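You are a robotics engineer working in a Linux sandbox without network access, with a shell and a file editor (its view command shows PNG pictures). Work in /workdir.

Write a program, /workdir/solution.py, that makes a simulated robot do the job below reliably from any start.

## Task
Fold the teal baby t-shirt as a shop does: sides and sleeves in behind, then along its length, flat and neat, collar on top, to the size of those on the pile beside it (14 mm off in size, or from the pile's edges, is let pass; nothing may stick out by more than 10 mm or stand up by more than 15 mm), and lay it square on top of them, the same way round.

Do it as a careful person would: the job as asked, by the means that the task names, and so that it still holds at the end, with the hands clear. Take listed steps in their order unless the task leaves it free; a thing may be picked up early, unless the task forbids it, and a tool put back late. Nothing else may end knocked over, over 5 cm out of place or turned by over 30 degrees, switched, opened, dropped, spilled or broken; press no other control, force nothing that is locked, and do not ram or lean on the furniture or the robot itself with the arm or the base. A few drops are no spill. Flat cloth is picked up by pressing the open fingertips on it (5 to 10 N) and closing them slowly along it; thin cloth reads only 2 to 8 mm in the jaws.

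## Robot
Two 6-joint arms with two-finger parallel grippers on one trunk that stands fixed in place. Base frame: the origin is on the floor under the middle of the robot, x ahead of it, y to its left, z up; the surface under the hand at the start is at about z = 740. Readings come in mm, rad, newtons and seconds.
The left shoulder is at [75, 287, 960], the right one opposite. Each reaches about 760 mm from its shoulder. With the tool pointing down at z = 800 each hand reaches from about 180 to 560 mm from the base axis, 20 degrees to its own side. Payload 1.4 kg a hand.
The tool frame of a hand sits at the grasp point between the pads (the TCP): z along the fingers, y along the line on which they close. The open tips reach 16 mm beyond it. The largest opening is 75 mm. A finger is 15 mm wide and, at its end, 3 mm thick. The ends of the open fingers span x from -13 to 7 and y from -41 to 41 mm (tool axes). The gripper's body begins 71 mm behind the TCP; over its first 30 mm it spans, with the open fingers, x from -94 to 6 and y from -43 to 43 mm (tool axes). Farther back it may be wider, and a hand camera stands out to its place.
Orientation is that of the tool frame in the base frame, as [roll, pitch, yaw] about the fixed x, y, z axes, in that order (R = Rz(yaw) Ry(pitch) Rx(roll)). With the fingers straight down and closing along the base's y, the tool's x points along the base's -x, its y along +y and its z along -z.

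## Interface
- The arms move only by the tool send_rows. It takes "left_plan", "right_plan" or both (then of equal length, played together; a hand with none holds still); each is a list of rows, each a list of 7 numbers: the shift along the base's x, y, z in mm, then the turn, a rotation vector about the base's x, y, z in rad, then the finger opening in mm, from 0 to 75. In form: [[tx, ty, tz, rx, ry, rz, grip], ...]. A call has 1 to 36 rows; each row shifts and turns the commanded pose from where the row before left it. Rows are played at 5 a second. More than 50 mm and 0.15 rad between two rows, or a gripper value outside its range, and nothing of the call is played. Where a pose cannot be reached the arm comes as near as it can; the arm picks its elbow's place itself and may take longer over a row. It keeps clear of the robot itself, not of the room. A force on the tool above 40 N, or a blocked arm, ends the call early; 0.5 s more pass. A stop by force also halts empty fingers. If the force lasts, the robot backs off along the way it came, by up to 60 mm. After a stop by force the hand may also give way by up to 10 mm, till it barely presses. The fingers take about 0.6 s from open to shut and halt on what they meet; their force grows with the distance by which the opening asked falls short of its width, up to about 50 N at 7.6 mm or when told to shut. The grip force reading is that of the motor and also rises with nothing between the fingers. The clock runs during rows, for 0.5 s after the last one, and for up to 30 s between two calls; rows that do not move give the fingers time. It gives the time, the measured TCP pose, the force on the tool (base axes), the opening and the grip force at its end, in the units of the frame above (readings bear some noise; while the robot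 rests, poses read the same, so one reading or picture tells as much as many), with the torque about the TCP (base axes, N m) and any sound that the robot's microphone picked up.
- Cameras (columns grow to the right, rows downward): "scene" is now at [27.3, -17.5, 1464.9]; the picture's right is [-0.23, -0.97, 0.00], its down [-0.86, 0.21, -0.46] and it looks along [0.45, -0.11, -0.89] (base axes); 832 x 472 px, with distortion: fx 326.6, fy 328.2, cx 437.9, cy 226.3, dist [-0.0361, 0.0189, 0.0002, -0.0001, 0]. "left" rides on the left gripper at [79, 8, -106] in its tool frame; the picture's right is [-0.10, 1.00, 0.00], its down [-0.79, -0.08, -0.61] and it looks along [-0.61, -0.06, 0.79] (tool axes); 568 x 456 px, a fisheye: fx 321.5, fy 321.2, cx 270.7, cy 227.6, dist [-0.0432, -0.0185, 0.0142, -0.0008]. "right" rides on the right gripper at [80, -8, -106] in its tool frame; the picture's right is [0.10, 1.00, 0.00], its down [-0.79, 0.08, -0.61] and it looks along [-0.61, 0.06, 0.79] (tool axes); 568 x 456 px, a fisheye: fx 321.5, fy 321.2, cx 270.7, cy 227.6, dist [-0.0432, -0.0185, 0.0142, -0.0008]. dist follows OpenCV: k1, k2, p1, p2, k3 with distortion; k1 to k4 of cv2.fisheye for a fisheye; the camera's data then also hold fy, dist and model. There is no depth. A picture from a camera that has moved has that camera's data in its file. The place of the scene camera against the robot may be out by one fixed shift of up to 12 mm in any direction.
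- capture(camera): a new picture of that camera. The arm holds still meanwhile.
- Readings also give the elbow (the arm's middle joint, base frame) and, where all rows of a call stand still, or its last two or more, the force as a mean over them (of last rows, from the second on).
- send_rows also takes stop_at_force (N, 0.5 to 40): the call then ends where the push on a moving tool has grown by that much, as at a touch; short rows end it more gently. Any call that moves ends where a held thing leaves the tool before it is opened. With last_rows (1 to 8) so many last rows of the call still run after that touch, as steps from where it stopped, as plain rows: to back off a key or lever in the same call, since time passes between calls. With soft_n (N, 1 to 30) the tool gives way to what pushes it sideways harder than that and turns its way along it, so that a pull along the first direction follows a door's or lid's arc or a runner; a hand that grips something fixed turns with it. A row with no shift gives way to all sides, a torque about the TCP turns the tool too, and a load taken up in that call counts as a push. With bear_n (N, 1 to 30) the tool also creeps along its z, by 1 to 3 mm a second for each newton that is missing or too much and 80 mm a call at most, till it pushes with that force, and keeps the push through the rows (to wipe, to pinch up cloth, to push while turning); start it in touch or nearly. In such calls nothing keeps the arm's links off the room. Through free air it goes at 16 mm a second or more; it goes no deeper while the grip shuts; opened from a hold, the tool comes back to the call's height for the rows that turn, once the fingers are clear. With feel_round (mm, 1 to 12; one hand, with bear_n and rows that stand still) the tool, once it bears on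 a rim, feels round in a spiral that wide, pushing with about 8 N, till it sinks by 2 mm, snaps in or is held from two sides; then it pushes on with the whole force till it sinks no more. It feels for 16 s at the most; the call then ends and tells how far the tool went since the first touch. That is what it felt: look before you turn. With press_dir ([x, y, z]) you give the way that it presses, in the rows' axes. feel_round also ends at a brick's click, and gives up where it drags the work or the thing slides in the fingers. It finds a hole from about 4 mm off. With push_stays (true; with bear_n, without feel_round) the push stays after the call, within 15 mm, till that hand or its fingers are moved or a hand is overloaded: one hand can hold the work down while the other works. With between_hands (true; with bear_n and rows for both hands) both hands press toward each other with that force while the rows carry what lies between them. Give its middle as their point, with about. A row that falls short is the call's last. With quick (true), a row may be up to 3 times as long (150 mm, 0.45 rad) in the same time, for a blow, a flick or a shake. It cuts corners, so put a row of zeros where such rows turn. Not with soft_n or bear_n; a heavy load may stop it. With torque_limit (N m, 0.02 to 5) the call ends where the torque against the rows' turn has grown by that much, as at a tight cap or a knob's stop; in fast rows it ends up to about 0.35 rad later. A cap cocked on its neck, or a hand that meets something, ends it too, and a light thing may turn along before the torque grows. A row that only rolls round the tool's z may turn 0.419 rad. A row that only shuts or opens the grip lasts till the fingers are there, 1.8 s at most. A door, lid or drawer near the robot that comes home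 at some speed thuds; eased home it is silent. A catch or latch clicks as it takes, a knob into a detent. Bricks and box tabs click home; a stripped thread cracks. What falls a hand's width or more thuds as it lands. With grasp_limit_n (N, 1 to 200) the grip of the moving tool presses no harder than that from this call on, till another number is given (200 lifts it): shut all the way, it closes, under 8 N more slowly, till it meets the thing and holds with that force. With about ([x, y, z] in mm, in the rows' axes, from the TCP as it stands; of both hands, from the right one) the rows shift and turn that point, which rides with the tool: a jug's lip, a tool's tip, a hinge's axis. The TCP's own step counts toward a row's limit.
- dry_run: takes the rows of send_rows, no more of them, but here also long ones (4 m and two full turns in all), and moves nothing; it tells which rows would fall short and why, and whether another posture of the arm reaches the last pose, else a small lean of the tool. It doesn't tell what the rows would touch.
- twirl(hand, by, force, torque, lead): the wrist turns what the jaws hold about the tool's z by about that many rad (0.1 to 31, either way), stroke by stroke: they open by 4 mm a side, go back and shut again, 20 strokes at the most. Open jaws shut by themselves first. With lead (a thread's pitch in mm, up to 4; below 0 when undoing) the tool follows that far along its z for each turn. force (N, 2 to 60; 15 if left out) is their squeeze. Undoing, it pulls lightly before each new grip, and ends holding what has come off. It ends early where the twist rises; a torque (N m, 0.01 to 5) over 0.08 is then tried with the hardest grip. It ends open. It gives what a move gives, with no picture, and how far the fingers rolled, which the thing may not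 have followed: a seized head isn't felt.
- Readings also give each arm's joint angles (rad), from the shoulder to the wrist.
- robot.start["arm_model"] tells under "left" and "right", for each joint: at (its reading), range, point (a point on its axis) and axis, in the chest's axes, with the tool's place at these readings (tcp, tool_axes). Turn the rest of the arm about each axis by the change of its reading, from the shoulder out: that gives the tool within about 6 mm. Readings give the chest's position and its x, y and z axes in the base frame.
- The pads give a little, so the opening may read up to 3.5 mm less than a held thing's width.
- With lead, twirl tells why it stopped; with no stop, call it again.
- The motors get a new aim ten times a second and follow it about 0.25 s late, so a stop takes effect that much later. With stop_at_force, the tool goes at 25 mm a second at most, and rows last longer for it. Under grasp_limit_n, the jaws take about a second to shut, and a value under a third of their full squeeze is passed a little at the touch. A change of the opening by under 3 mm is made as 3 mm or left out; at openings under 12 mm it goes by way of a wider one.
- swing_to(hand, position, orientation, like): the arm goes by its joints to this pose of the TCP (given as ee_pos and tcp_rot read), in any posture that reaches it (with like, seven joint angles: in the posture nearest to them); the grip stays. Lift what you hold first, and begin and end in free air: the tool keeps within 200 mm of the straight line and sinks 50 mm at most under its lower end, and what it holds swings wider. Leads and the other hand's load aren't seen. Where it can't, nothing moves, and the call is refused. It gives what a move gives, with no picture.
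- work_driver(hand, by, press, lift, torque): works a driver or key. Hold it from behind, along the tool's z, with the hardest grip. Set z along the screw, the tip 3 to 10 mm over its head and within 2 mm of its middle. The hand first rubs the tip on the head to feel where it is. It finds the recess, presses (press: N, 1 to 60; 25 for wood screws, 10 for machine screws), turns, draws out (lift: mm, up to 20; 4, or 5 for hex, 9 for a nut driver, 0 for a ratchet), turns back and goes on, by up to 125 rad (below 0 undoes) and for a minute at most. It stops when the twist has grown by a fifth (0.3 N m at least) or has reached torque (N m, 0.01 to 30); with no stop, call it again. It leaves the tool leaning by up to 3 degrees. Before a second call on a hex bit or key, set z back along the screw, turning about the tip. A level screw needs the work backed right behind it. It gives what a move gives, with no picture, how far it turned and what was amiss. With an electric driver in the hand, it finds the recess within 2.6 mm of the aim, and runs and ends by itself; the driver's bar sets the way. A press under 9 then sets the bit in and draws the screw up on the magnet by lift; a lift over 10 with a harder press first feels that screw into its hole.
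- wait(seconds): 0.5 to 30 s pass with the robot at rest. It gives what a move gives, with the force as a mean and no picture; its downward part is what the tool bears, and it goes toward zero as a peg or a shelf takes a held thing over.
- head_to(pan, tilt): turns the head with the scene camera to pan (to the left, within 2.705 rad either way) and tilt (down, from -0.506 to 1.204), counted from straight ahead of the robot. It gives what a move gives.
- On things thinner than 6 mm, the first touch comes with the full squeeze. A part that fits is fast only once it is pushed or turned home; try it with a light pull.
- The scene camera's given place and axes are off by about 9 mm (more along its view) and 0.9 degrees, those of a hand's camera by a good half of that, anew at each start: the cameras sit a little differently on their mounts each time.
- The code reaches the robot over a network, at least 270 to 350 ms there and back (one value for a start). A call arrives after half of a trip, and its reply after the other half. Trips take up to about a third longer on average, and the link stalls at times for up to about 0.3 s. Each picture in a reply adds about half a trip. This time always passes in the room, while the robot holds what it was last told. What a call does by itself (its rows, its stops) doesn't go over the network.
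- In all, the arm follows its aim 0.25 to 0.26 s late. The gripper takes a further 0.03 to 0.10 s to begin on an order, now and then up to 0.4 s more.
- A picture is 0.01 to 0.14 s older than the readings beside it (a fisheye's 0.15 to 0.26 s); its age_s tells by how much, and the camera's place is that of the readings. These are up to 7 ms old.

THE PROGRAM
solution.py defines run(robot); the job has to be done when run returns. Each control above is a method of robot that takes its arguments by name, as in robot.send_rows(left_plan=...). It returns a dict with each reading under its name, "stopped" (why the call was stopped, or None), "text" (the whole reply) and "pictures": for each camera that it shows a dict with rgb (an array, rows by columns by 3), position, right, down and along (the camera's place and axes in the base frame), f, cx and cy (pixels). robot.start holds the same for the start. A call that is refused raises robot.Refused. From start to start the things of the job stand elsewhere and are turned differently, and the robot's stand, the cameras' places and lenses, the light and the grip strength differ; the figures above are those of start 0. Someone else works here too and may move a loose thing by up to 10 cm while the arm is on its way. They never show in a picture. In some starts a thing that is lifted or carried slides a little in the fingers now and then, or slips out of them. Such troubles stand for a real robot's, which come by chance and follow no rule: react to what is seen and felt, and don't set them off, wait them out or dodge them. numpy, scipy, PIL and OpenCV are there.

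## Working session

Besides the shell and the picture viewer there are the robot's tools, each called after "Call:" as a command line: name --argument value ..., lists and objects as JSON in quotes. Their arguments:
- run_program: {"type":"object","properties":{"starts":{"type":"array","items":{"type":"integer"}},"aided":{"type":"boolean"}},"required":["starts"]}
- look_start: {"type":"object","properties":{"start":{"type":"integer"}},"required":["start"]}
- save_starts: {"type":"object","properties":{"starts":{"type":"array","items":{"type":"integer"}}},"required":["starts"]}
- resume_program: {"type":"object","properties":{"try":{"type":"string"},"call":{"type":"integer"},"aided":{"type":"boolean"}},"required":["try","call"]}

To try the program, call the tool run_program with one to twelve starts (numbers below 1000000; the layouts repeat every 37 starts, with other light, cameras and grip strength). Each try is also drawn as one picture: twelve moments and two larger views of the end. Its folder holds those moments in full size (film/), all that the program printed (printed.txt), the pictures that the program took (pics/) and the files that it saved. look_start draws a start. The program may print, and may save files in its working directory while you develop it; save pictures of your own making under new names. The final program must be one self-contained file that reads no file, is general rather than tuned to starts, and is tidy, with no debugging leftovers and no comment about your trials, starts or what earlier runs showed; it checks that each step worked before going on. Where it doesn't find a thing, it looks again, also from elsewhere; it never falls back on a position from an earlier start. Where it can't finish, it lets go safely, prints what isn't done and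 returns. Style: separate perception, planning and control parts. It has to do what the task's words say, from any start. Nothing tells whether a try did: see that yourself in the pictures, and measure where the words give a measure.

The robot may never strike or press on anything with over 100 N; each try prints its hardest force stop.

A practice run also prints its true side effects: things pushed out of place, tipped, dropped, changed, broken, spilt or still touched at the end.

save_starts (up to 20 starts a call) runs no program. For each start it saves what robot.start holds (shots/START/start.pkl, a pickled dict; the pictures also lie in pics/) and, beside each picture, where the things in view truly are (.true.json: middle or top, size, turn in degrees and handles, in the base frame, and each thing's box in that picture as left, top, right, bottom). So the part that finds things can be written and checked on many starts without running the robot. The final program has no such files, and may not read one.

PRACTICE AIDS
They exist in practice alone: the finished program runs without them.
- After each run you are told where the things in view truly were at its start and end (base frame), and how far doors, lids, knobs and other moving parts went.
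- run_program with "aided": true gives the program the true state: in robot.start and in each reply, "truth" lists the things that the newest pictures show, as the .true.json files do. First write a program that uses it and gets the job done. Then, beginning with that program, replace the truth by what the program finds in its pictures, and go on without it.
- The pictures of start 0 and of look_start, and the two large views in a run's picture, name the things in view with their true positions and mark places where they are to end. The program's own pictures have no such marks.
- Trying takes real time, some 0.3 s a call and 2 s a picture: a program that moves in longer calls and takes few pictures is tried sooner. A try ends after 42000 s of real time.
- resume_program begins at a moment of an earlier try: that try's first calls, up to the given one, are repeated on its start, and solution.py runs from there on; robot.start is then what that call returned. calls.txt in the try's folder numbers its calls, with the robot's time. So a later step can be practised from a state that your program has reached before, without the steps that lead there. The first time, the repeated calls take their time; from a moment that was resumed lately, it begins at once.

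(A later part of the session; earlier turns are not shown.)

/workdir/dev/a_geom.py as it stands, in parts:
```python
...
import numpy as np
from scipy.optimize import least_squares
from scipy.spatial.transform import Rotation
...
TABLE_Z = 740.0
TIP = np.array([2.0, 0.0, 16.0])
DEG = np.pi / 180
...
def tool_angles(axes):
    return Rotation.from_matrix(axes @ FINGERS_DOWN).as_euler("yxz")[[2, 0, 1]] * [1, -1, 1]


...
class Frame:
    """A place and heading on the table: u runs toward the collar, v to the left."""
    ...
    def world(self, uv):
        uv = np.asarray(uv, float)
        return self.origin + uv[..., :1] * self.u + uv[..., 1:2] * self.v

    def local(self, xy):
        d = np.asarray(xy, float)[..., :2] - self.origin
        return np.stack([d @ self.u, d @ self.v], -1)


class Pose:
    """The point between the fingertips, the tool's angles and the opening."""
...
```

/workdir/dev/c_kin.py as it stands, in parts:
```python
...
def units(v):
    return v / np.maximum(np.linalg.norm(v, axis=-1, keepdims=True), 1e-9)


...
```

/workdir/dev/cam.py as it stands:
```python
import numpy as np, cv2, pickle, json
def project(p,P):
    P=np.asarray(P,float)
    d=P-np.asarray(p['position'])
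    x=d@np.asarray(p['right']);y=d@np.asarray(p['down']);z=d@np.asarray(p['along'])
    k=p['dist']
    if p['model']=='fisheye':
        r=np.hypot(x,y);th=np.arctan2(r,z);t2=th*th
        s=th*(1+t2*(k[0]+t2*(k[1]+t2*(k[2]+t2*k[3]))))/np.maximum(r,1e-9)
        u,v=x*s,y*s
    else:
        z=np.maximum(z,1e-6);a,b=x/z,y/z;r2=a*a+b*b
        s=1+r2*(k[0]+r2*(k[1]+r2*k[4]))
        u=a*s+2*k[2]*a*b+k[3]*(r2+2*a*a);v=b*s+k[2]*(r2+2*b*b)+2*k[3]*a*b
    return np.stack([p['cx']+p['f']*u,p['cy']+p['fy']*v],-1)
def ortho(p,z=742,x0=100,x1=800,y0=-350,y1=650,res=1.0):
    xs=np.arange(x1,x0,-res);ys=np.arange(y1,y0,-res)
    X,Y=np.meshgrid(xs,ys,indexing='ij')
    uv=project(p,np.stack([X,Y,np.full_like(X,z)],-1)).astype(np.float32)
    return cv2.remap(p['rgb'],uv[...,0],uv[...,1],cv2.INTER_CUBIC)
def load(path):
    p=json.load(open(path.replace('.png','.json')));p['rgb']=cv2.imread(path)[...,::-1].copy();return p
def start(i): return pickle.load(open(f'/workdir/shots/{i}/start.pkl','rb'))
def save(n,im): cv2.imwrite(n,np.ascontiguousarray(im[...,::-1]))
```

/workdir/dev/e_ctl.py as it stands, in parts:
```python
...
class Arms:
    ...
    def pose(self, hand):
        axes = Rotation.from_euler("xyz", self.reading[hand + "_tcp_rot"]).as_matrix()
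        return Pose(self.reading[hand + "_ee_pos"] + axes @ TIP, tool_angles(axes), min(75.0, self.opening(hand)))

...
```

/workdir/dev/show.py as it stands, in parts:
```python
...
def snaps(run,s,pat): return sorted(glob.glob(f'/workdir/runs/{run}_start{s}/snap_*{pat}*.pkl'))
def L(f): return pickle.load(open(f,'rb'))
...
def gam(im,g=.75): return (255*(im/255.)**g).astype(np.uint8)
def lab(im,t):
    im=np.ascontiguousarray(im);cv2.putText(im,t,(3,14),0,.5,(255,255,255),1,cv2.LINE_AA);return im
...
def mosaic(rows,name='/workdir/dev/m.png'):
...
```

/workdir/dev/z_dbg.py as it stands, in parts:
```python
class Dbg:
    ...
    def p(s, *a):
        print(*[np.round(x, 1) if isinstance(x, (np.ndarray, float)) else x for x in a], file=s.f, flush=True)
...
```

View /workdir/dev/m.png

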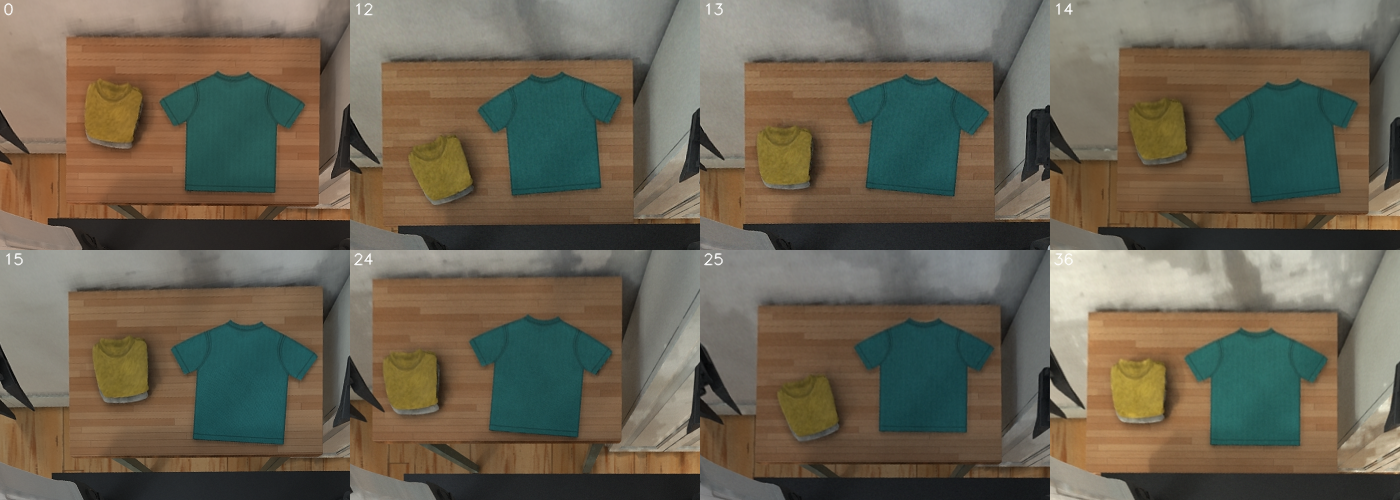

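```bash
cd /workdir/dev; cat > t.py <<'E'
from show import *
def pile_view(p,y,z=775,k=1.5):
    a=np.radians(y['yaw']+90);u=np.array([np.cos(a),np.sin(a)]);v=np.array([-u[1],u[0]])
    U,V=np.meshgrid(np.arange(115,-115,-1/k),np.arange(110,-110,-1/k),indexing='ij')
    P=np.array(y['centre'][:2])+U[...,None]*u+V[...,None]*v
    uv=project(p,np.dstack([P,np.full_like(U,z)])).astype(np.float32)
    im=gam(cv2.remap(p['rgb'],uv[...,0],uv[...,1],cv2.INTER_CUBIC))
    cv2.rectangle(im,(int((110-81.5)*k),int((115-89)*k)),(int((110+81.5)*k),int((115+89)*k)),(255,0,255),1)
    return im
ims=[]
for s in [0,12,13,14,15,24,25,36]:
    x=L(snaps('007',s,'start')[0]);y=[t for t in x['truth'] if 'yellow' in t['name']][0];w=[t for t in x['truth'] if 'white' in t['name']]
    print(s,y['centre'],y['yaw'],[(q['centre'],q['yaw']) for q in w])
    ims.append(lab(pile_view(x['pic'],y),str(s)))
mosaic([ims[:4],ims[4:]])
E
python3 t.py
```

```text
0 [490.0, 307.0, 770.0] -97.0 [([487.0, 304.0, 750.0], -100.0)]
12 [349.0, 367.0, 770.0] -68.0 [([345.0, 374.0, 750.0], -70.0)]
13 [383.0, 371.0, 770.0] -88.0 [([379.0, 374.0, 750.0], -91.0)]
14 [468.0, 322.0, 770.0] -79.0 [([465.0, 330.0, 750.0], -81.0)]
15 [485.0, 287.0, 770.0] -83.0 [([483.0, 293.0, 750.0], -86.0)]
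24 [457.0, 469.0, 770.0] -84.0 [([455.0, 475.0, 750.0], -86.0)]
25 [399.0, 333.0, 770.0] -70.0 [([395.0, 340.0, 750.0], -73.0)]
36 [430.0, 385.0, 770.0] -86.0 [([428.0, 389.0, 750.0], -89.0)]
```

View /workdir/dev/m.png

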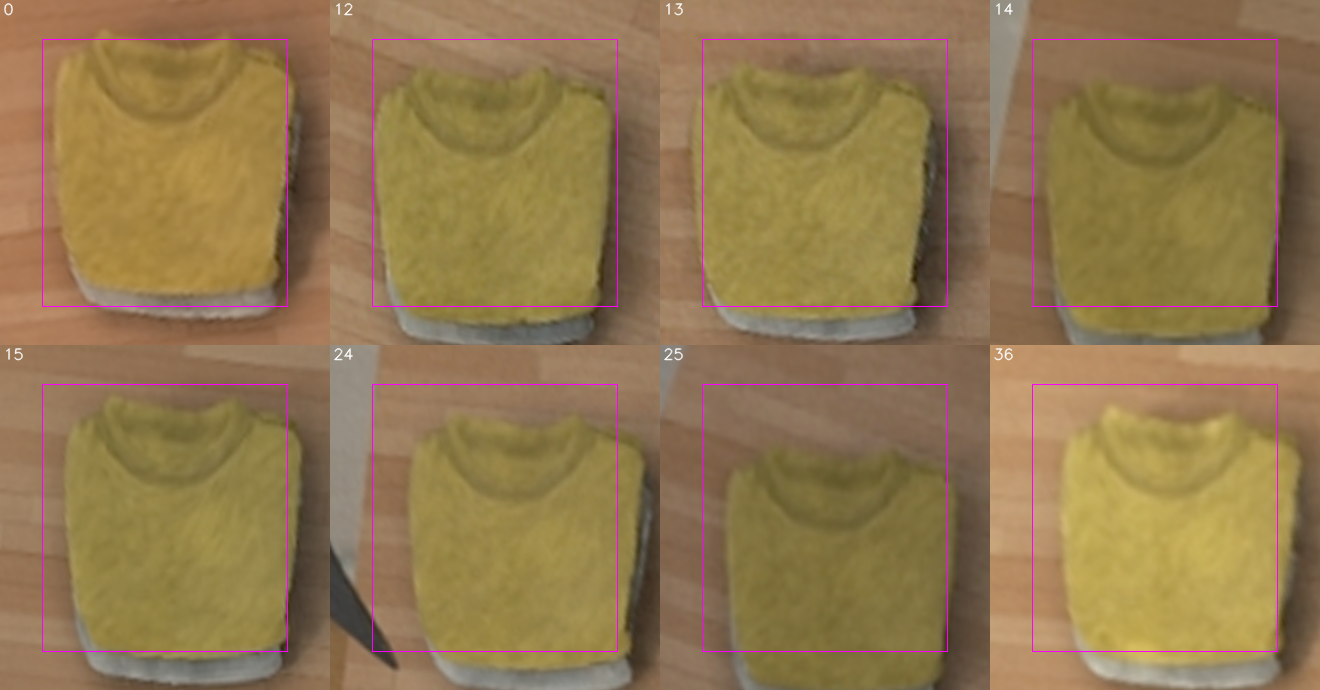

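```bash
cd /workdir/dev; cat > t.py <<'E'
from cam import *
out={}
for i in range(37):
    T={}
    import glob
    for f in glob.glob(f'/workdir/shots/{i}/pics/*.true.json'):
        for t in json.load(open(f))['things']: T[t['name']]=t
    sh=T['teal baby t-shirt'];y=T.get('folded yellow baby t-shirt');pv=T.get('larder left door',{}).get('pivot',[0,0,0])
    c=np.array(sh['own_corners'])[:,:2];o=(c[0]+c[1])/2;d=np.array(sh['neck'][:2])-o
    out[i]=dict(centre=sh['centre'][:2],hem=o.tolist(),ang=float(np.arctan2(d[1],d[0])),pivot=pv[:2],pile=y['centre'][:2] if y else None,pang=float(np.radians(y['yaw']+90)) if y else None)
    print(i,'hem',o.round().astype(int),'a',round(np.degrees(out[i]['ang'])),'piv',[int(v) for v in pv[:2]],'pile',y and [int(v) for v in y['centre'][:2]],y and int(y['yaw']+90),end=' | ' if i%2==0 else '\n')
json.dump(out,open('layouts.json','w'))
E
python3 t.py; cat kin.py | head -60
```

```text
0 hem [270 -34] a -1 piv [391, -374] pile [490, 307] -7 | 1 hem [194  34] a 1 piv [341, -274] pile [379, 389] -26
2 hem [180 -58] a 2 piv [291, -374] pile [388, 292] 22 | 3 hem [234  14] a -2 piv [341, -324] pile [378, 339] -4
4 hem [214 -29] a 7 piv [341, -324] pile [350, 312] 16 | 5 hem [351 112] a -3 piv [441, -224] pile [511, 472] 12
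6 hem [242  43] a -1 piv [341, -274] pile [418, 396] 32 | 7 hem [255  42] a 3 piv [341, -274] pile [384, 423] -2
8 hem [228  50] a 0 piv [341, -274] pile [362, 410] 3 | 9 hem [180 -12] a 5 piv [291, -324] pile [413, 352] 28
10 hem [236  56] a -2 piv [341, -274] pile [335, 402] 15 | 11 hem [182 -14] a -3 piv [291, -324] pile [304, 364] -14
12 hem [284  32] a 4 piv [341, -274] pile [349, 367] 22 | 13 hem [280   8] a -6 piv [341, -324] pile [383, 371] 2
14 hem [279 -80] a 7 piv [391, -374] pile [468, 322] 11 | 15 hem [274 -50] a -4 piv [391, -374] pile [485, 287] 7
16 hem [283  74] a 3 piv [391, -224] pile [492, 455] -19 | 17 hem [238  15] a -6 piv [341, -324] pile [362, 353] 24
18 hem [242  24] a 7 piv [341, -274] pile [336, 426] -7 | 19 hem [253  46] a 3 piv [341, -274] pile [332, 422] 0
20 hem [314  28] a 0 piv [441, -274] pile [435, 351] 12 | 21 hem [254 -67] a 5 piv [341, -374] pile [354, 328] 6
22 hem [198 -82] a 4 piv [291, -374] pile [381, 300] -20 | 23 hem [351  62] a -5 piv [441, -274] pile [439, 404] -10
24 hem [306 116] a -5 piv [441, -224] pile [457, 469] 6 | 25 hem [328  -8] a -1 piv [391, -324] pile [399, 333] 20
26 hem [262  36] a 2 piv [341, -274] pile [371, 417] 14 | 27 hem [180 -70] a 5 piv [291, -374] pile [291, 287] 4
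28 hem [221   2] a -1 piv [291, -324] pile [345, 346] -2 | 29 hem [234  -4] a -1 piv [341, -324] pile [434, 357] -6
30 hem [340  52] a -4 piv [441, -274] pile [549, 410] -5 | 31 hem [214 -70] a 6 piv [341, -374] pile [426, 323] -4
32 hem [207  -6] a 3 piv [341, -324] pile [378, 338] 22 | 33 hem [ 275 -102] a 1 piv [391, -424] pile [376, 248] 6
34 hem [273 -78] a 5 piv [341, -374] pile [402, 294] 15 | 35 hem [178 -40] a -2 piv [291, -374] pile [311, 286] -24
36 hem [272  48] a 0 piv [341, -274] pile [430, 385] 4 | import numpy as np
from scipy.spatial.transform import Rotation as Rot
UP=np.array([0,0,1.])
BASE={'left':np.array([60.,300,960]),'right':np.array([60.,-300,960])}
def ik(hand,p,R):
    """returns joints (az,shoulder,elbow,pitch,yaw,roll), points"""
    b=BASE[hand];z=R[:,2]
    w=p-44*R[:,0]-169.9*z
    az=np.arctan2(w[1]-b[1],w[0]-b[0]);er=np.array([np.cos(az),np.sin(az),0]);et=np.array([-er[1],er[0],0])
    yaw=np.arcsin(np.clip(z@et,-1,1));u=z-(z@et)*et;u/=np.linalg.norm(u)
    wr=w-70.4*u;sh=b+20*er
    d=wr-sh;r=d@er;h=d[2];L=np.hypot(r,h)
    a,c=264,252.3
    ok=L<a+c
    Lc=min(L,a+c-1e-6)
    el=np.arctan2(h,r)+np.arccos((a*a+Lc*Lc-c*c)/(2*a*Lc))
    e=sh+a*(np.cos(el)*er+np.sin(el)*UP)
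    f=wr-e;fa=np.arctan2(f[2],f@er)+np.arctan2(60,245)*0
    ua=np.arctan2(u[2],u@er)
    y0=np.cross(z,np.cross(et,z));y0/=np.linalg.norm(y0)
    roll=np.arctan2(np.cross(y0,R[:,1])@z,y0@R[:,1])
    return dict(L=L,az=az,sh=np.pi/2-el,elbow=el-fa,pitch=fa-ua,yaw=yaw,roll=roll,e=e,wr=wr,w=w,shp=sh)
if __name__=='__main__':
    from cam import start
    np.set_printoptions(precision=3,suppress=True)
    for i in (0,1,5):
      s=start(i)
      for h in BASE:
        k=ik(h,np.array(s[h+'_ee_pos']),Rot.from_euler('xyz',s[h+'_tcp_rot']).as_matrix())
        print(h,np.array([k[n] for n in('az','sh','elbow','pitch','yaw','roll')]),np.delete(s[h+'_joint angles'],2),k['e'].round(),s[h+'_elbow'])
```

```bash
cd /workdir/dev; cat > b_see.py <<'E'


def mirrored(half):
    half = np.array(half, float)
    return np.vstack([half, half[::-1] * [1, -1]])


SHIRT = mirrored([(0, 134.5), (203, 134.5), (193, 173), (266, 210), (322, 118), (346, 54), (354, 45), (345, 22)])
FOLDED = mirrored([(-86, 0), (-82, 62), (-60, 70), (-15, 78), (55, 81), (72, 74), (78, 52), (86, 44), (79, 25)])


class View:
    """A picture and the camera that took it."""

    def __init__(self, picture):
        self.rgb = cv2.GaussianBlur(picture["rgb"].astype(np.float32), (0, 0), 0.6)
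        self.place = np.array(picture["position"], float)
        self.axes = np.array([picture[name] for name in ("right", "down", "along")], float)
        self.lens = picture

    def pixels(self, points):
        x, y, z = np.moveaxis((np.asarray(points, float) - self.place) @ self.axes.T, -1, 0)
        k = self.lens["dist"]
        if self.lens["model"] == "fisheye":
            radius = np.maximum(np.hypot(x, y), 1e-9)
            angle = np.arctan2(radius, z)
            scale = angle * np.polyval([k[3], k[2], k[1], k[0], 1], angle ** 2) / radius
            u, v = x * scale, y * scale
        else:
            a, b = x / np.maximum(z, 1.0), y / np.maximum(z, 1.0)
            square = a * a + b * b
            scale = np.polyval([k[4], k[1], k[0], 1], square)
            u = a * scale + 2 * k[2] * a * b + k[3] * (square + 2 * a * a)
            v = b * scale + 2 * k[3] * a * b + k[2] * (square + 2 * b * b)
        return np.stack([self.lens["cx"] + self.lens["f"] * u, self.lens["cy"] + self.lens["fy"] * v], -1)

    def centre_on_fingertips(self, pose):
        """A hand camera sits a little off its stated place: the fingertips in its picture tell how far."""
        def seen(points):
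            return self.pixels(pose.tcp + np.array(points, float) @ pose.axes.T)

        stencil = np.zeros(self.rgb.shape[:2], np.float32)
        for margin, weight in ((3.5, -0.6), (0.0, 1.0)):
            for side in (1, -1):
                wedge = [(6, -margin, 16 + margin), (6, 2.5 + margin, 16 + margin),
                         (6, 12 + margin, -14), (6, -1.5 - margin, -14)]
                corners = seen([(x, side * (pose.grip / 2 + y), z) for x, y, z in wedge])
                cv2.fillPoly(stencil, [np.round(corners * 16).astype(np.int32)], weight, shift=4)
        roots = seen([(6, side * (pose.grip / 2 + y), z) for side in (1, -1) for y in (9, 12) for z in (-34, -42)])
        tint = np.dstack([tealness(self.rgb) / 0.07, warmth(self.rgb) / 0.1])
        grey = np.median(tint[roots[:, 1].astype(int), roots[:, 0].astype(int)], axis=0)
        alike = np.exp(-((tint - grey) ** 2).sum(-1)).astype(np.float32)
        left, top, wide, tall = cv2.boundingRect((stencil != 0).astype(np.uint8))
        slack = 28
        score = cv2.matchTemplate(alike[top - slack:top + tall + slack, left - slack:left + wide + slack],
                                  stencil[top:top + tall, left:left + wide], cv2.TM_CCORR)
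        _, best, _, shift = cv2.minMaxLoc(score)
        if best < 0.4 * (stencil > 0).sum():
            return False
        self.place -= (np.array(shift) - slack) @ self.axes[:2] * np.linalg.norm(pose.tip - self.place) / self.lens["f"]
        return True


def tealness(rgb):
    return (rgb[..., 1] - rgb[..., 0]) / (rgb[..., 1] + rgb[..., 0] + 8)


def warmth(rgb):
    return (rgb[..., 0] - rgb[..., 2]) / (rgb[..., 0] + rgb[..., 2] + 8)


def is_teal(rgb):
    return (tealness(rgb) > 0.1) & (warmth(rgb) < -0.05)


def is_yellow(rgb):
    green = (2 * rgb[..., 1] - rgb[..., 0] - rgb[..., 2]) / (rgb.sum(-1) + 12)
    return (green > 0.055) & (warmth(rgb) > 0.2)


class Outline:
    """The rim of a patch seen from above. Where clear is set, the rim is the thing's own and not an arm's."""

    def __init__(self, points, normals, clear):
        self.points, self.normals, self.clear = points, normals, clear
        moments = cv2.moments(points.astype(np.float32))
        self.area = moments["m00"]
        self.centre = np.array([moments["m10"], moments["m01"]]) / max(self.area, 1.0)

    def rim(self, near=(0, 0), within=np.inf):
        keep = self.clear & (np.linalg.norm(self.points - near, axis=1) < within)
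        return self.points[keep], self.normals[keep]


class TopView:
    """The level plane at one height, redrawn from a view at a pixel a millimetre."""

    def __init__(self, view, low, high, height):
        self.low = np.round(low)
        x, y = np.meshgrid(np.arange(self.low[0], high[0]), np.arange(self.low[1], high[1]))
        where = view.pixels(np.dstack([x, y, np.full_like(x, TABLE_Z + height)])).astype(np.float32)
        self.rgb = cv2.remap(view.rgb, where, None, cv2.INTER_LINEAR)

    def colour(self, points):
        where = (np.asarray(points) - self.low).astype(np.float32)
        return cv2.remap(self.rgb, where.reshape(1, -1, 2), None, cv2.INTER_LINEAR).reshape(where.shape[:-1] + (3,))

    def outlines(self, is_colour, least=1500):
        mask = cv2.morphologyEx(is_colour(self.rgb).astype(np.uint8), cv2.MORPH_OPEN, np.ones((3, 3), np.uint8))
        found = []
        for contour in cv2.findContours(mask, cv2.RETR_EXTERNAL, cv2.CHAIN_APPROX_NONE)[0]:
            if cv2.contourArea(contour) >= least:
                points = gaussian_filter1d(contour[:, 0] + self.low, 1.5, axis=0, mode="wrap")
                normals = units(np.roll(points, -4, 0) - np.roll(points, 4, 0))[:, ::-1] * [-1, 1]
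                beyond = self.colour(points + 6 * normals)
                wood = warmth(beyond) > max(0.55 * np.percentile(warmth(beyond), 80), 0.08)
                found.append(Outline(points + 0.5 * normals, normals, minimum_filter1d(wood, 7, mode="wrap")))
        return sorted(found, key=lambda outline: -outline.area)


def match(shape, rim, guess, reach, turn, scale=0.0):
    """The frame in which a polygon best fits a rim, near a guess, and the share of the rim that then fits."""
    pad = 80
    low = np.floor(shape.min(0)) - pad
    inside = np.zeros((np.ptp(shape, axis=0) + 2 * pad).astype(int)[::-1], np.uint8)
    cv2.fillPoly(inside, [np.round((shape - low) * 16).astype(np.int32)], 1, shift=4)
    depth = cv2.distanceTransform(1 - inside, cv2.DIST_L2, 5) - cv2.distanceTransform(inside, cv2.DIST_L2, 5)
    depth = cv2.GaussianBlur(depth, (0, 0), 1.0)
    every = max(len(rim[0]) // 120, 1)
    points, normals = rim[0][::every], rim[1][::every]
    probes = guess.local(np.vstack([points + 3 * normals, points - 3 * normals]))
    wanted, pivot = np.repeat([3.0, -3.0], len(points)), probes.mean(0)

    def misfit(x, order):
        x = np.atleast_2d(x)[:, None]
        d = (probes - pivot) * (1 + x[..., 3:4])
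        cos, sin = np.cos(x[..., 2]), np.sin(x[..., 2])
        u, v = np.moveaxis(pivot - low + x[..., :2], -1, 0) + np.array([cos * d[..., 0] - sin * d[..., 1],
                                                                        sin * d[..., 0] + cos * d[..., 1]])
        return map_coordinates(depth, [v, u], order=order, mode="nearest") - wanted

    steps = np.arange(-(reach // 5), reach // 5 + 1) * 5.0
    turns = np.arange(-(turn // 0.07), turn // 0.07 + 1) * 0.07
    tries = np.stack(np.meshgrid(steps, steps, turns, [0.0]), -1).reshape(-1, 4)
    doubt = np.array([reach, reach, turn, max(scale, 1e-5)]) / 4
    costs = np.minimum(misfit(tries, 0) ** 2, 64).mean(1) + 0.1 * ((tries / doubt) ** 2).sum(1)
    x = least_squares(lambda x: np.append(misfit(x, 1)[0], x / doubt), tries[np.argmin(costs)],
                      loss="soft_l1", f_scale=2.0, x_scale=doubt, diff_step=None, max_nfev=25).x
    frame = Frame((0, 0), guess.angle - x[2])
    frame.origin = guess.world(pivot) - frame.world(pivot + x[:2])
    return frame, float((abs(misfit(x, 1)) < 4).mean())


def table_edges(top, middle):
    """The table's far and right edges: where the wood's colour ends, beyond the things that lie on it."""
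    wood = np.where(is_teal(top.rgb) | is_yellow(top.rgb), np.nan, warmth(top.rgb))
    column, row = np.round(middle - top.low).astype(int)

    def drop(lines):
        profile = np.ma.median(np.ma.masked_invalid(lines), axis=0).filled(np.nanmedian(lines))
        return int(np.argmin(gaussian_filter1d(profile, 4, order=1)))

    far = column + drop(wood[max(row - 150, 0):row + 300:6, column:])
    right = row - drop(wood[row::-1, max(far - 260, 0):far - 20:6].T)
    return top.low[0] + far, top.low[1] + right
E
sed -i 's/^from scipy.optimize import least_squares/from scipy.ndimage import gaussian_filter1d, map_coordinates, minimum_filter1d\nfrom scipy.optimize import least_squares/' a_geom.py
cat > lib.py <<'E'
import os
for f in ('a_geom.py','b_see.py','c_kin.py'): exec(open('/workdir/dev/'+f).read())
from show import *
LAY={int(k):v for k,v in json.load(open('/workdir/dev/layouts.json')).items()}
np.set_printoptions(precision=1,suppress=True,linewidth=200)
def rpose(r,h):
    ax=Rotation.from_euler('xyz',r[h+'_tcp_rot']).as_matrix();return Pose(r[h+'_ee_pos']+ax@TIP,tool_angles(ax),r[h+'_opening'])
def tv_im(tv,polys=(),pts=()):
    im=np.ascontiguousarray(gam(tv.rgb.clip(0,255)))
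    for p,c in polys: cv2.polylines(im,[np.round((p-tv.low)*16).astype(np.int32)],True,c,1,cv2.LINE_AA,4)
    for p,c in pts:
        for q in np.atleast_2d(p): cv2.circle(im,tuple(int(v) for v in np.round(q-tv.low)),1,c,-1)
    return np.ascontiguousarray(im.transpose(1,0,2)[::-1,::-1])
E
cat > t.py <<'E'
from lib import *
ims=[];hs=[]
for s in [0,12,13,14,15,24,25,36]:
    x=L(snaps('007',s,'start')[0]);t0=time.time();v=View(x['pic']);tv=TopView(v,(100,-420),(880,650),3)
    o=tv.outlines(is_teal)[0];g=Frame(o.centre-[178,0],0);F,q=match(SHIRT,o.rim(),g,30,.3,.1)
    e=table_edges(tv,o.centre)
    tp=TopView(v,(100,-420),(880,650),32);y=tp.outlines(is_yellow)[0];P,qp=match(FOLDED,(y.points,y.normals),Frame(y.centre,0),10,.8,.1)
    l=LAY[s];print(s,'%.2f'%(time.time()-t0),F.origin-l['hem'],round((F.angle-l['ang'])/DEG,1),round(q,2),o.area,'cen',F.local(o.centre),'edges',np.array(e)-l['pivot'],'pile',P.origin-l['pile'],round((P.angle-l['pang'])/DEG,1),round(qp,2))
    ims.append(cv2.resize(tv_im(tv,[(F.world(SHIRT),(255,0,255))]),None,fx=.7,fy=.7,interpolation=cv2.INTER_AREA)[50:,250:])
    for f in snaps('007',s,'hover'):
        x=L(f);h=f[:-4].split('_')[-1];w=View(x['pic']);p=rpose(x['reading'],h);a=w.place.copy();ok=w.centre_on_fingertips(p)
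        print('     ',h,ok,(w.place-a)@w.axes.T,end='')
        if len(hs)<2*len(ims):
            c=w.pixels(p.tcp+np.array([(6,k*(p.grip/2+1.3),16) for k in(1,-1)])@p.axes.T);im=cv2.resize(gam(x['pic']['rgb']),None,fx=1,fy=1)
            for q in c: cv2.circle(im,tuple(np.round(q).astype(int).tolist()),1,(255,0,255),-1)
            m=c.mean(0).astype(int);hs.append(im[m[1]-30:m[1]+60,m[0]-80:m[0]+80][::-1,::-1])
    print()
mosaic([ims[:2],hs[:8],hs[8:]])
E
python3 t.py
```

```text
0 1.64 [ 6.9 -5.9] -0.4 0.94 101952.78939207751 cen [177.9   0.1] edges [349.  64.] pile [ 5.6 -6.3] -0.6 0.99
      right True [-2.7 -1.8 -0. ]      left True [ 2.3 -9.   0. ]      left True [ 1.8 -8.2  0. ]      right True [ 0.  -6.3 -0. ]
12 0.75 [-8.2 -1.4] 0.6 0.95 101810.78517176141 cen [178.2  -0.2] edges [330.  74.] pile [-13.8  -5.2] 0.5 0.94
      right True [-0.5 -9.5  0. ]
13 0.51 [-9.4 13.5] 0.5 0.91 99294.20280699876 cen [178.3   0. ] edges [325.  93.] pile [-12.1   9.2] -0.4 0.94
      right True [-1.8 -5.4  0. ]      right True [-0.5 -4.1 -0. ]      left True [ 2.7 -8.6 -0. ]      left True [ 3.2 -7.2  0. ]
14 0.79 [-23.3  -6.6] -0.5 0.91 100597.36930961933 cen [178.4  -0.1] edges [312.  66.] pile [-21.2 -10.6] -0.5 0.96
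      right True [ 3.2 -6.3  0. ]      right True [ 2.7 -4.1  0. ]      left True [-4.5 -2.7  0. ]      left True [  3.6 -12.7  -0. ]
15 0.50 [  4.2 -16.1] 0.5 0.9 106213.54842522123 cen [178.6   0.2] edges [345.  56.] pile [ -3.8 -12.3] 0.0 0.93
      right True [ 1.4 -9.9  0. ]      right True [ 0.9 -9.5 -0. ]      left True [-4.1 -3.6  0. ]      left False [0. 0. 0.]
24 0.46 [ -7.5 -16.8] 0.1 0.93 101050.22985675608 cen [178.2   0.3] edges [328.  58.] pile [-12.5 -21.2] -0.3 0.94
      right True [ -0.5 -10.4  -0. ]      right True [  0.  -10.4   0. ]      left True [ -1.8 -11.7  -0. ]      left True [ -0.5 -11.8   0. ]
25 1.02 [-31.3 -10.3] -0.1 0.87 94672.63245248726 cen [178.    0.4] edges [295.  70.] pile [-28.6 -21.5] -0.3 0.96
      right True [ 0.5 -9.5 -0. ]      left True [ 1.8 -6.8 -0. ]      left True [ 0.  -2.7 -0. ]      right True [-0.9 -9.9  0. ]
36 0.45 [-10.7 -13.4] -0.0 0.88 98795.44108123747 cen [178.1  -0.1] edges [325.  61.] pile [-11.1 -16.1] -0.8 0.96
```

View /workdir/dev/m.png

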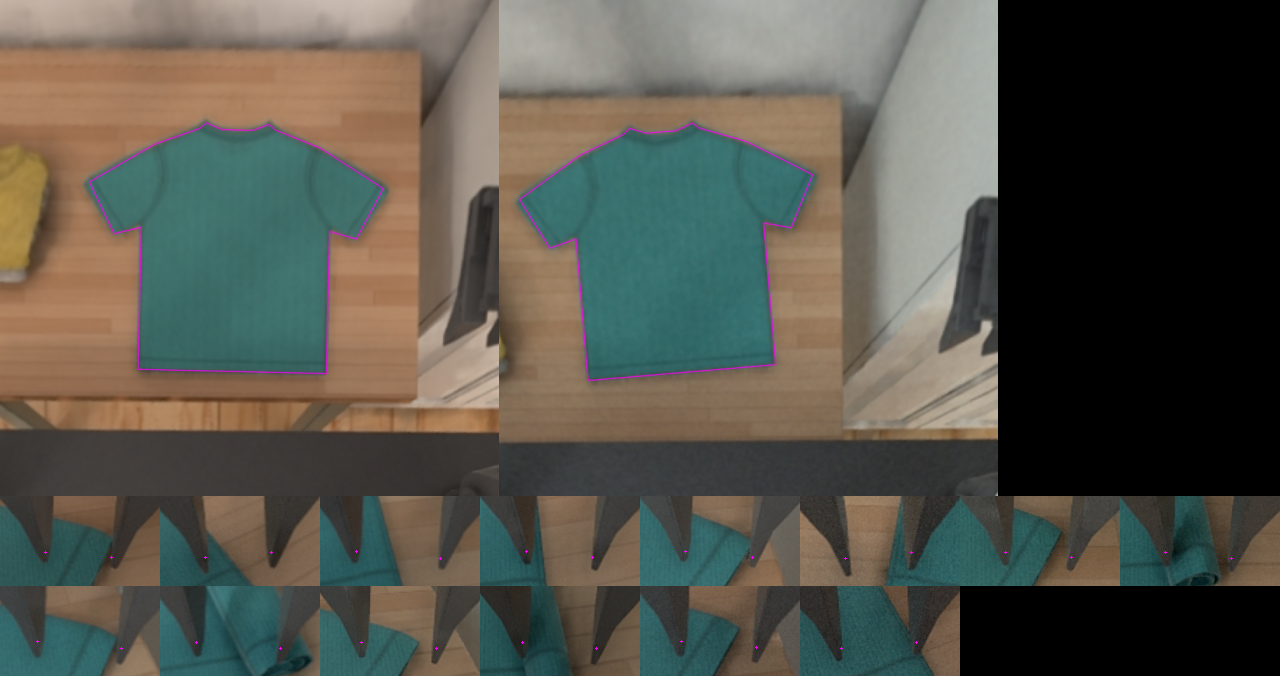

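```bash
cd /workdir/dev; cat > t.py <<'E'
from lib import *
rows=[[],[],[],[]]
for s,k in [(0,0),(14,2),(15,3),(24,0)]:
    f=snaps('007',s,'hover')[k]
    x=L(f);h=f[:-4].split('_')[-1];w=View(x['pic']);p=rpose(x['reading'],h)
    c=w.pixels(p.tcp+np.array([(6,k*(p.grip/2+1.3),16) for k in(1,-1)])@p.axes.T);m=c.mean(0).astype(int)
    sl=np.s_[m[1]-25:m[1]+75,m[0]-80:m[0]+80]
    im=gam(x['pic']['rgb'],.6)
    for q in c: cv2.circle(im,tuple(np.round(q).astype(int).tolist()),1,(255,0,255),-1)
    up=lambda a:cv2.resize(a[sl][::-1,::-1],None,fx=2,fy=2,interpolation=cv2.INTER_NEAREST)
    g=lambda a:np.dstack([a.clip(0,255).astype(np.uint8)]*3)
    rows[0].append(up(im));rows[1].append(up(g(128+600*tealness(w.rgb))));rows[2].append(up(g(60+600*warmth(w.rgb))));rows[3].append(up(g(w.rgb[...,0]*1.5)))
mosaic(rows)
E
python3 t.py
```

```text
(no output)
```

View /workdir/dev/m.png

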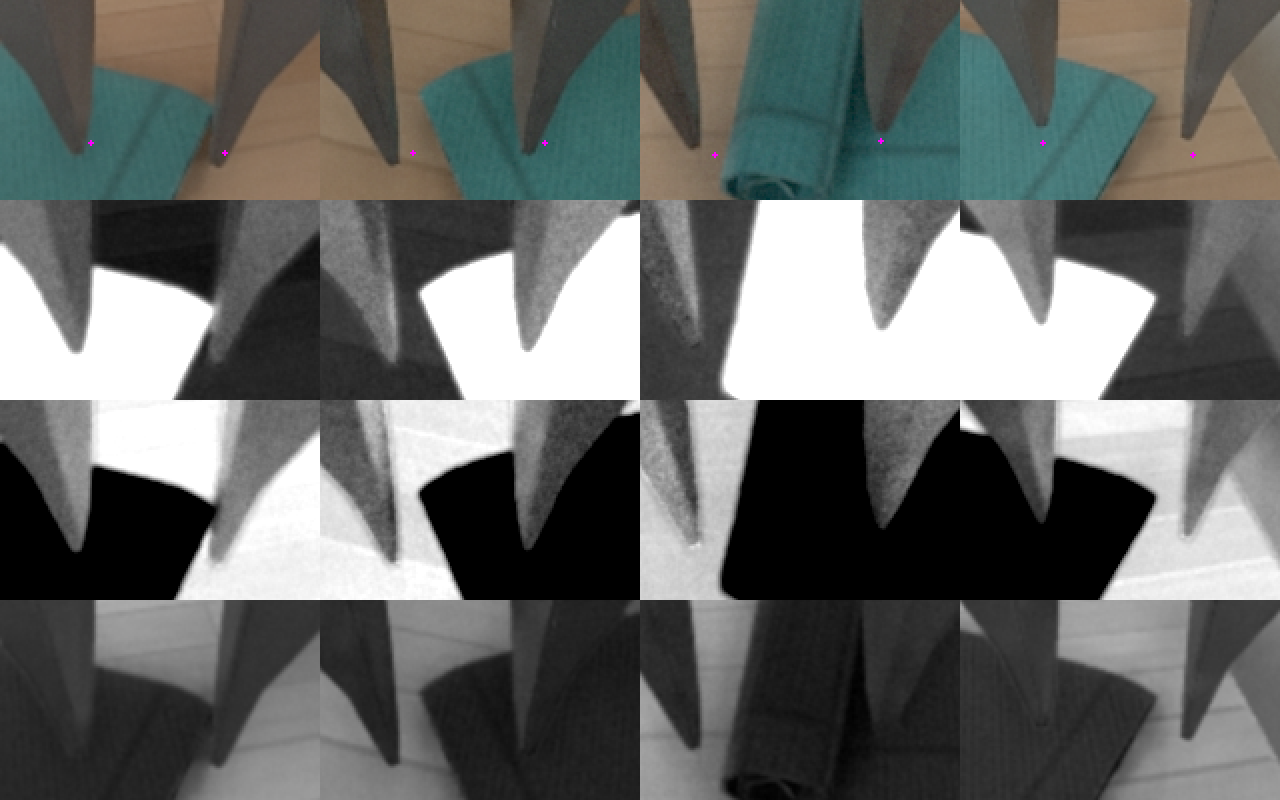

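```bash
cd /workdir/dev; python3 - <<'E'
s=open('b_see.py').read()
a=s.index('        stencil = np.zeros(self.rgb');b=s.index('        return True\n')
s=s[:a]+'''        stencil = np.zeros(self.rgb.shape[:2], np.float32)
        for margin, weight in ((3.0, -1.0), (0.0, 1.0)):
            for side in (1, -1):
                wedge = [(6, -margin, 16 + 2 * margin), (6, 2.5 + margin, 16 + 2 * margin),
                         (6, 10 + margin, -6), (-2, -margin, -3)]
                corners = seen([(x, side * (pose.grip / 2 + y), z) for x, y, z in wedge])
                cv2.fillPoly(stencil, [np.round(corners * 16).astype(np.int32)], weight, shift=4)
        left, top, wide, tall = cv2.boundingRect((stencil != 0).astype(np.uint8))
        slack = 26
        window = self.rgb[top - slack:top + tall + slack, left - slack:left + wide + slack]
        plain = ~is_teal(window)
        dark = plain & (window[..., 0] < np.percentile(window[..., 0][plain], [10, 90]).mean())
        score = cv2.matchTemplate(dark.astype(np.float32), stencil[top:top + tall, left:left + wide], cv2.TM_CCORR)
        _, best, _, shift = cv2.minMaxLoc(cv2.GaussianBlur(score, (0, 0), 1.0))
        if best < 0.45 * (stencil > 0).sum():
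            return False
        self.place -= (np.array(shift) - slack) @ self.axes[:2] * np.linalg.norm(pose.tip - self.place) / self.lens["f"]
'''+s[b:]
open('b_see.py','w').write(s)
E
cat > t.py <<'E'
from lib import *
ims=[];hs=[]
for s in [0,12,13,14,15,24,25]:
    x=L(snaps('007',s,'start')[0]);v=View(x['pic']);tv=TopView(v,(100,-420),(880,650),3)
    o=tv.outlines(is_teal)[0];F,q=match(SHIRT,o.rim(),Frame(o.centre-[178,0],0),30,.3,.1)
    for n,f in enumerate(snaps('007',s,'hover')):
        x=L(f);h=f[:-4].split('_')[-1];w=View(x['pic']);p=rpose(x['reading'],h);a=w.place.copy();ok=w.centre_on_fingertips(p)
        print('     ',h,ok,((w.place-a)@w.axes.T)[:2],end='')
        c=w.pixels(p.tcp+np.array([(6,k*(p.grip/2+1.3),16) for k in(1,-1)])@p.axes.T);im=gam(x['pic']['rgb'])
        for q in c: cv2.circle(im,tuple(np.round(q).astype(int).tolist()),1,(255,0,255),-1)
        m=c.mean(0).astype(int);hs.append(im[m[1]-20:m[1]+50,m[0]-70:m[0]+70][::-1,::-1])
        if n==0:
            t0=time.time();tv=TopView(w,p.tip[:2]-110,p.tip[:2]+110,3);o=tv.outlines(is_teal)[0];r=o.rim(p.tip[:2],90)
            G,q=match(SHIRT,r,F,50,.15,.1);print(' d',G.world(F.local(p.tip))-p.tip[:2],round((G.angle-F.angle)/DEG,1),round(q,2),'%.2f'%(time.time()-t0),end='')
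            ims.append(tv_im(tv,[(G.world(SHIRT),(255,0,255))],[(r[0][::3],(255,255,0))]))
    print()
mosaic([ims[:4],ims[4:],hs[:8],hs[8:16],hs[16:]])
E
python3 t.py
```

```text
      right True [-2.3  1.4] d [-11.    5.4] 0.0 0.93 0.05      left True [ 2.3 -4.1]      left True [ 1.8 -4.5]      right True [-2.3  1.4]
      right True [-0.5 -6.3] d [5.2 5.5] 4.1 0.85 0.05
      right True [-0.9 -1.8] d [ 4.5 -6.3] -2.5 0.99 0.06      right True [-0.5 -2.3]      left True [ 2.7 -6.8]      left True [ 2.7 -6.8]
      right True [ 3.6 -3.6] d [24.9  4.5] -3.9 1.0 0.06      right True [ 4.1 -2.7]      left True [-4.5  0.9]      left True [-3.6  0. ]
      right True [ 1.4 -7.7] d [-15.4  11.1] 1.7 0.88 0.05      right True [ 0.9 -5.9]      left True [-3.6 -0.5]      left True [-2.7 -0.9]
      right True [-0.5 -8.6] d [ 4.3 17.8] -3.8 1.0 0.06      right True [-0.5 -7.7]      left True [-1.4 -7.7]      left True [-0.5 -8.6]
      right True [ 0.5 -7.2] d [33.3  9.8] -2.8 1.0 0.06      left True [ 0.9 -3.2]      left True [ 0.5 -0.5]      right True [-0.9 -5.9]
```

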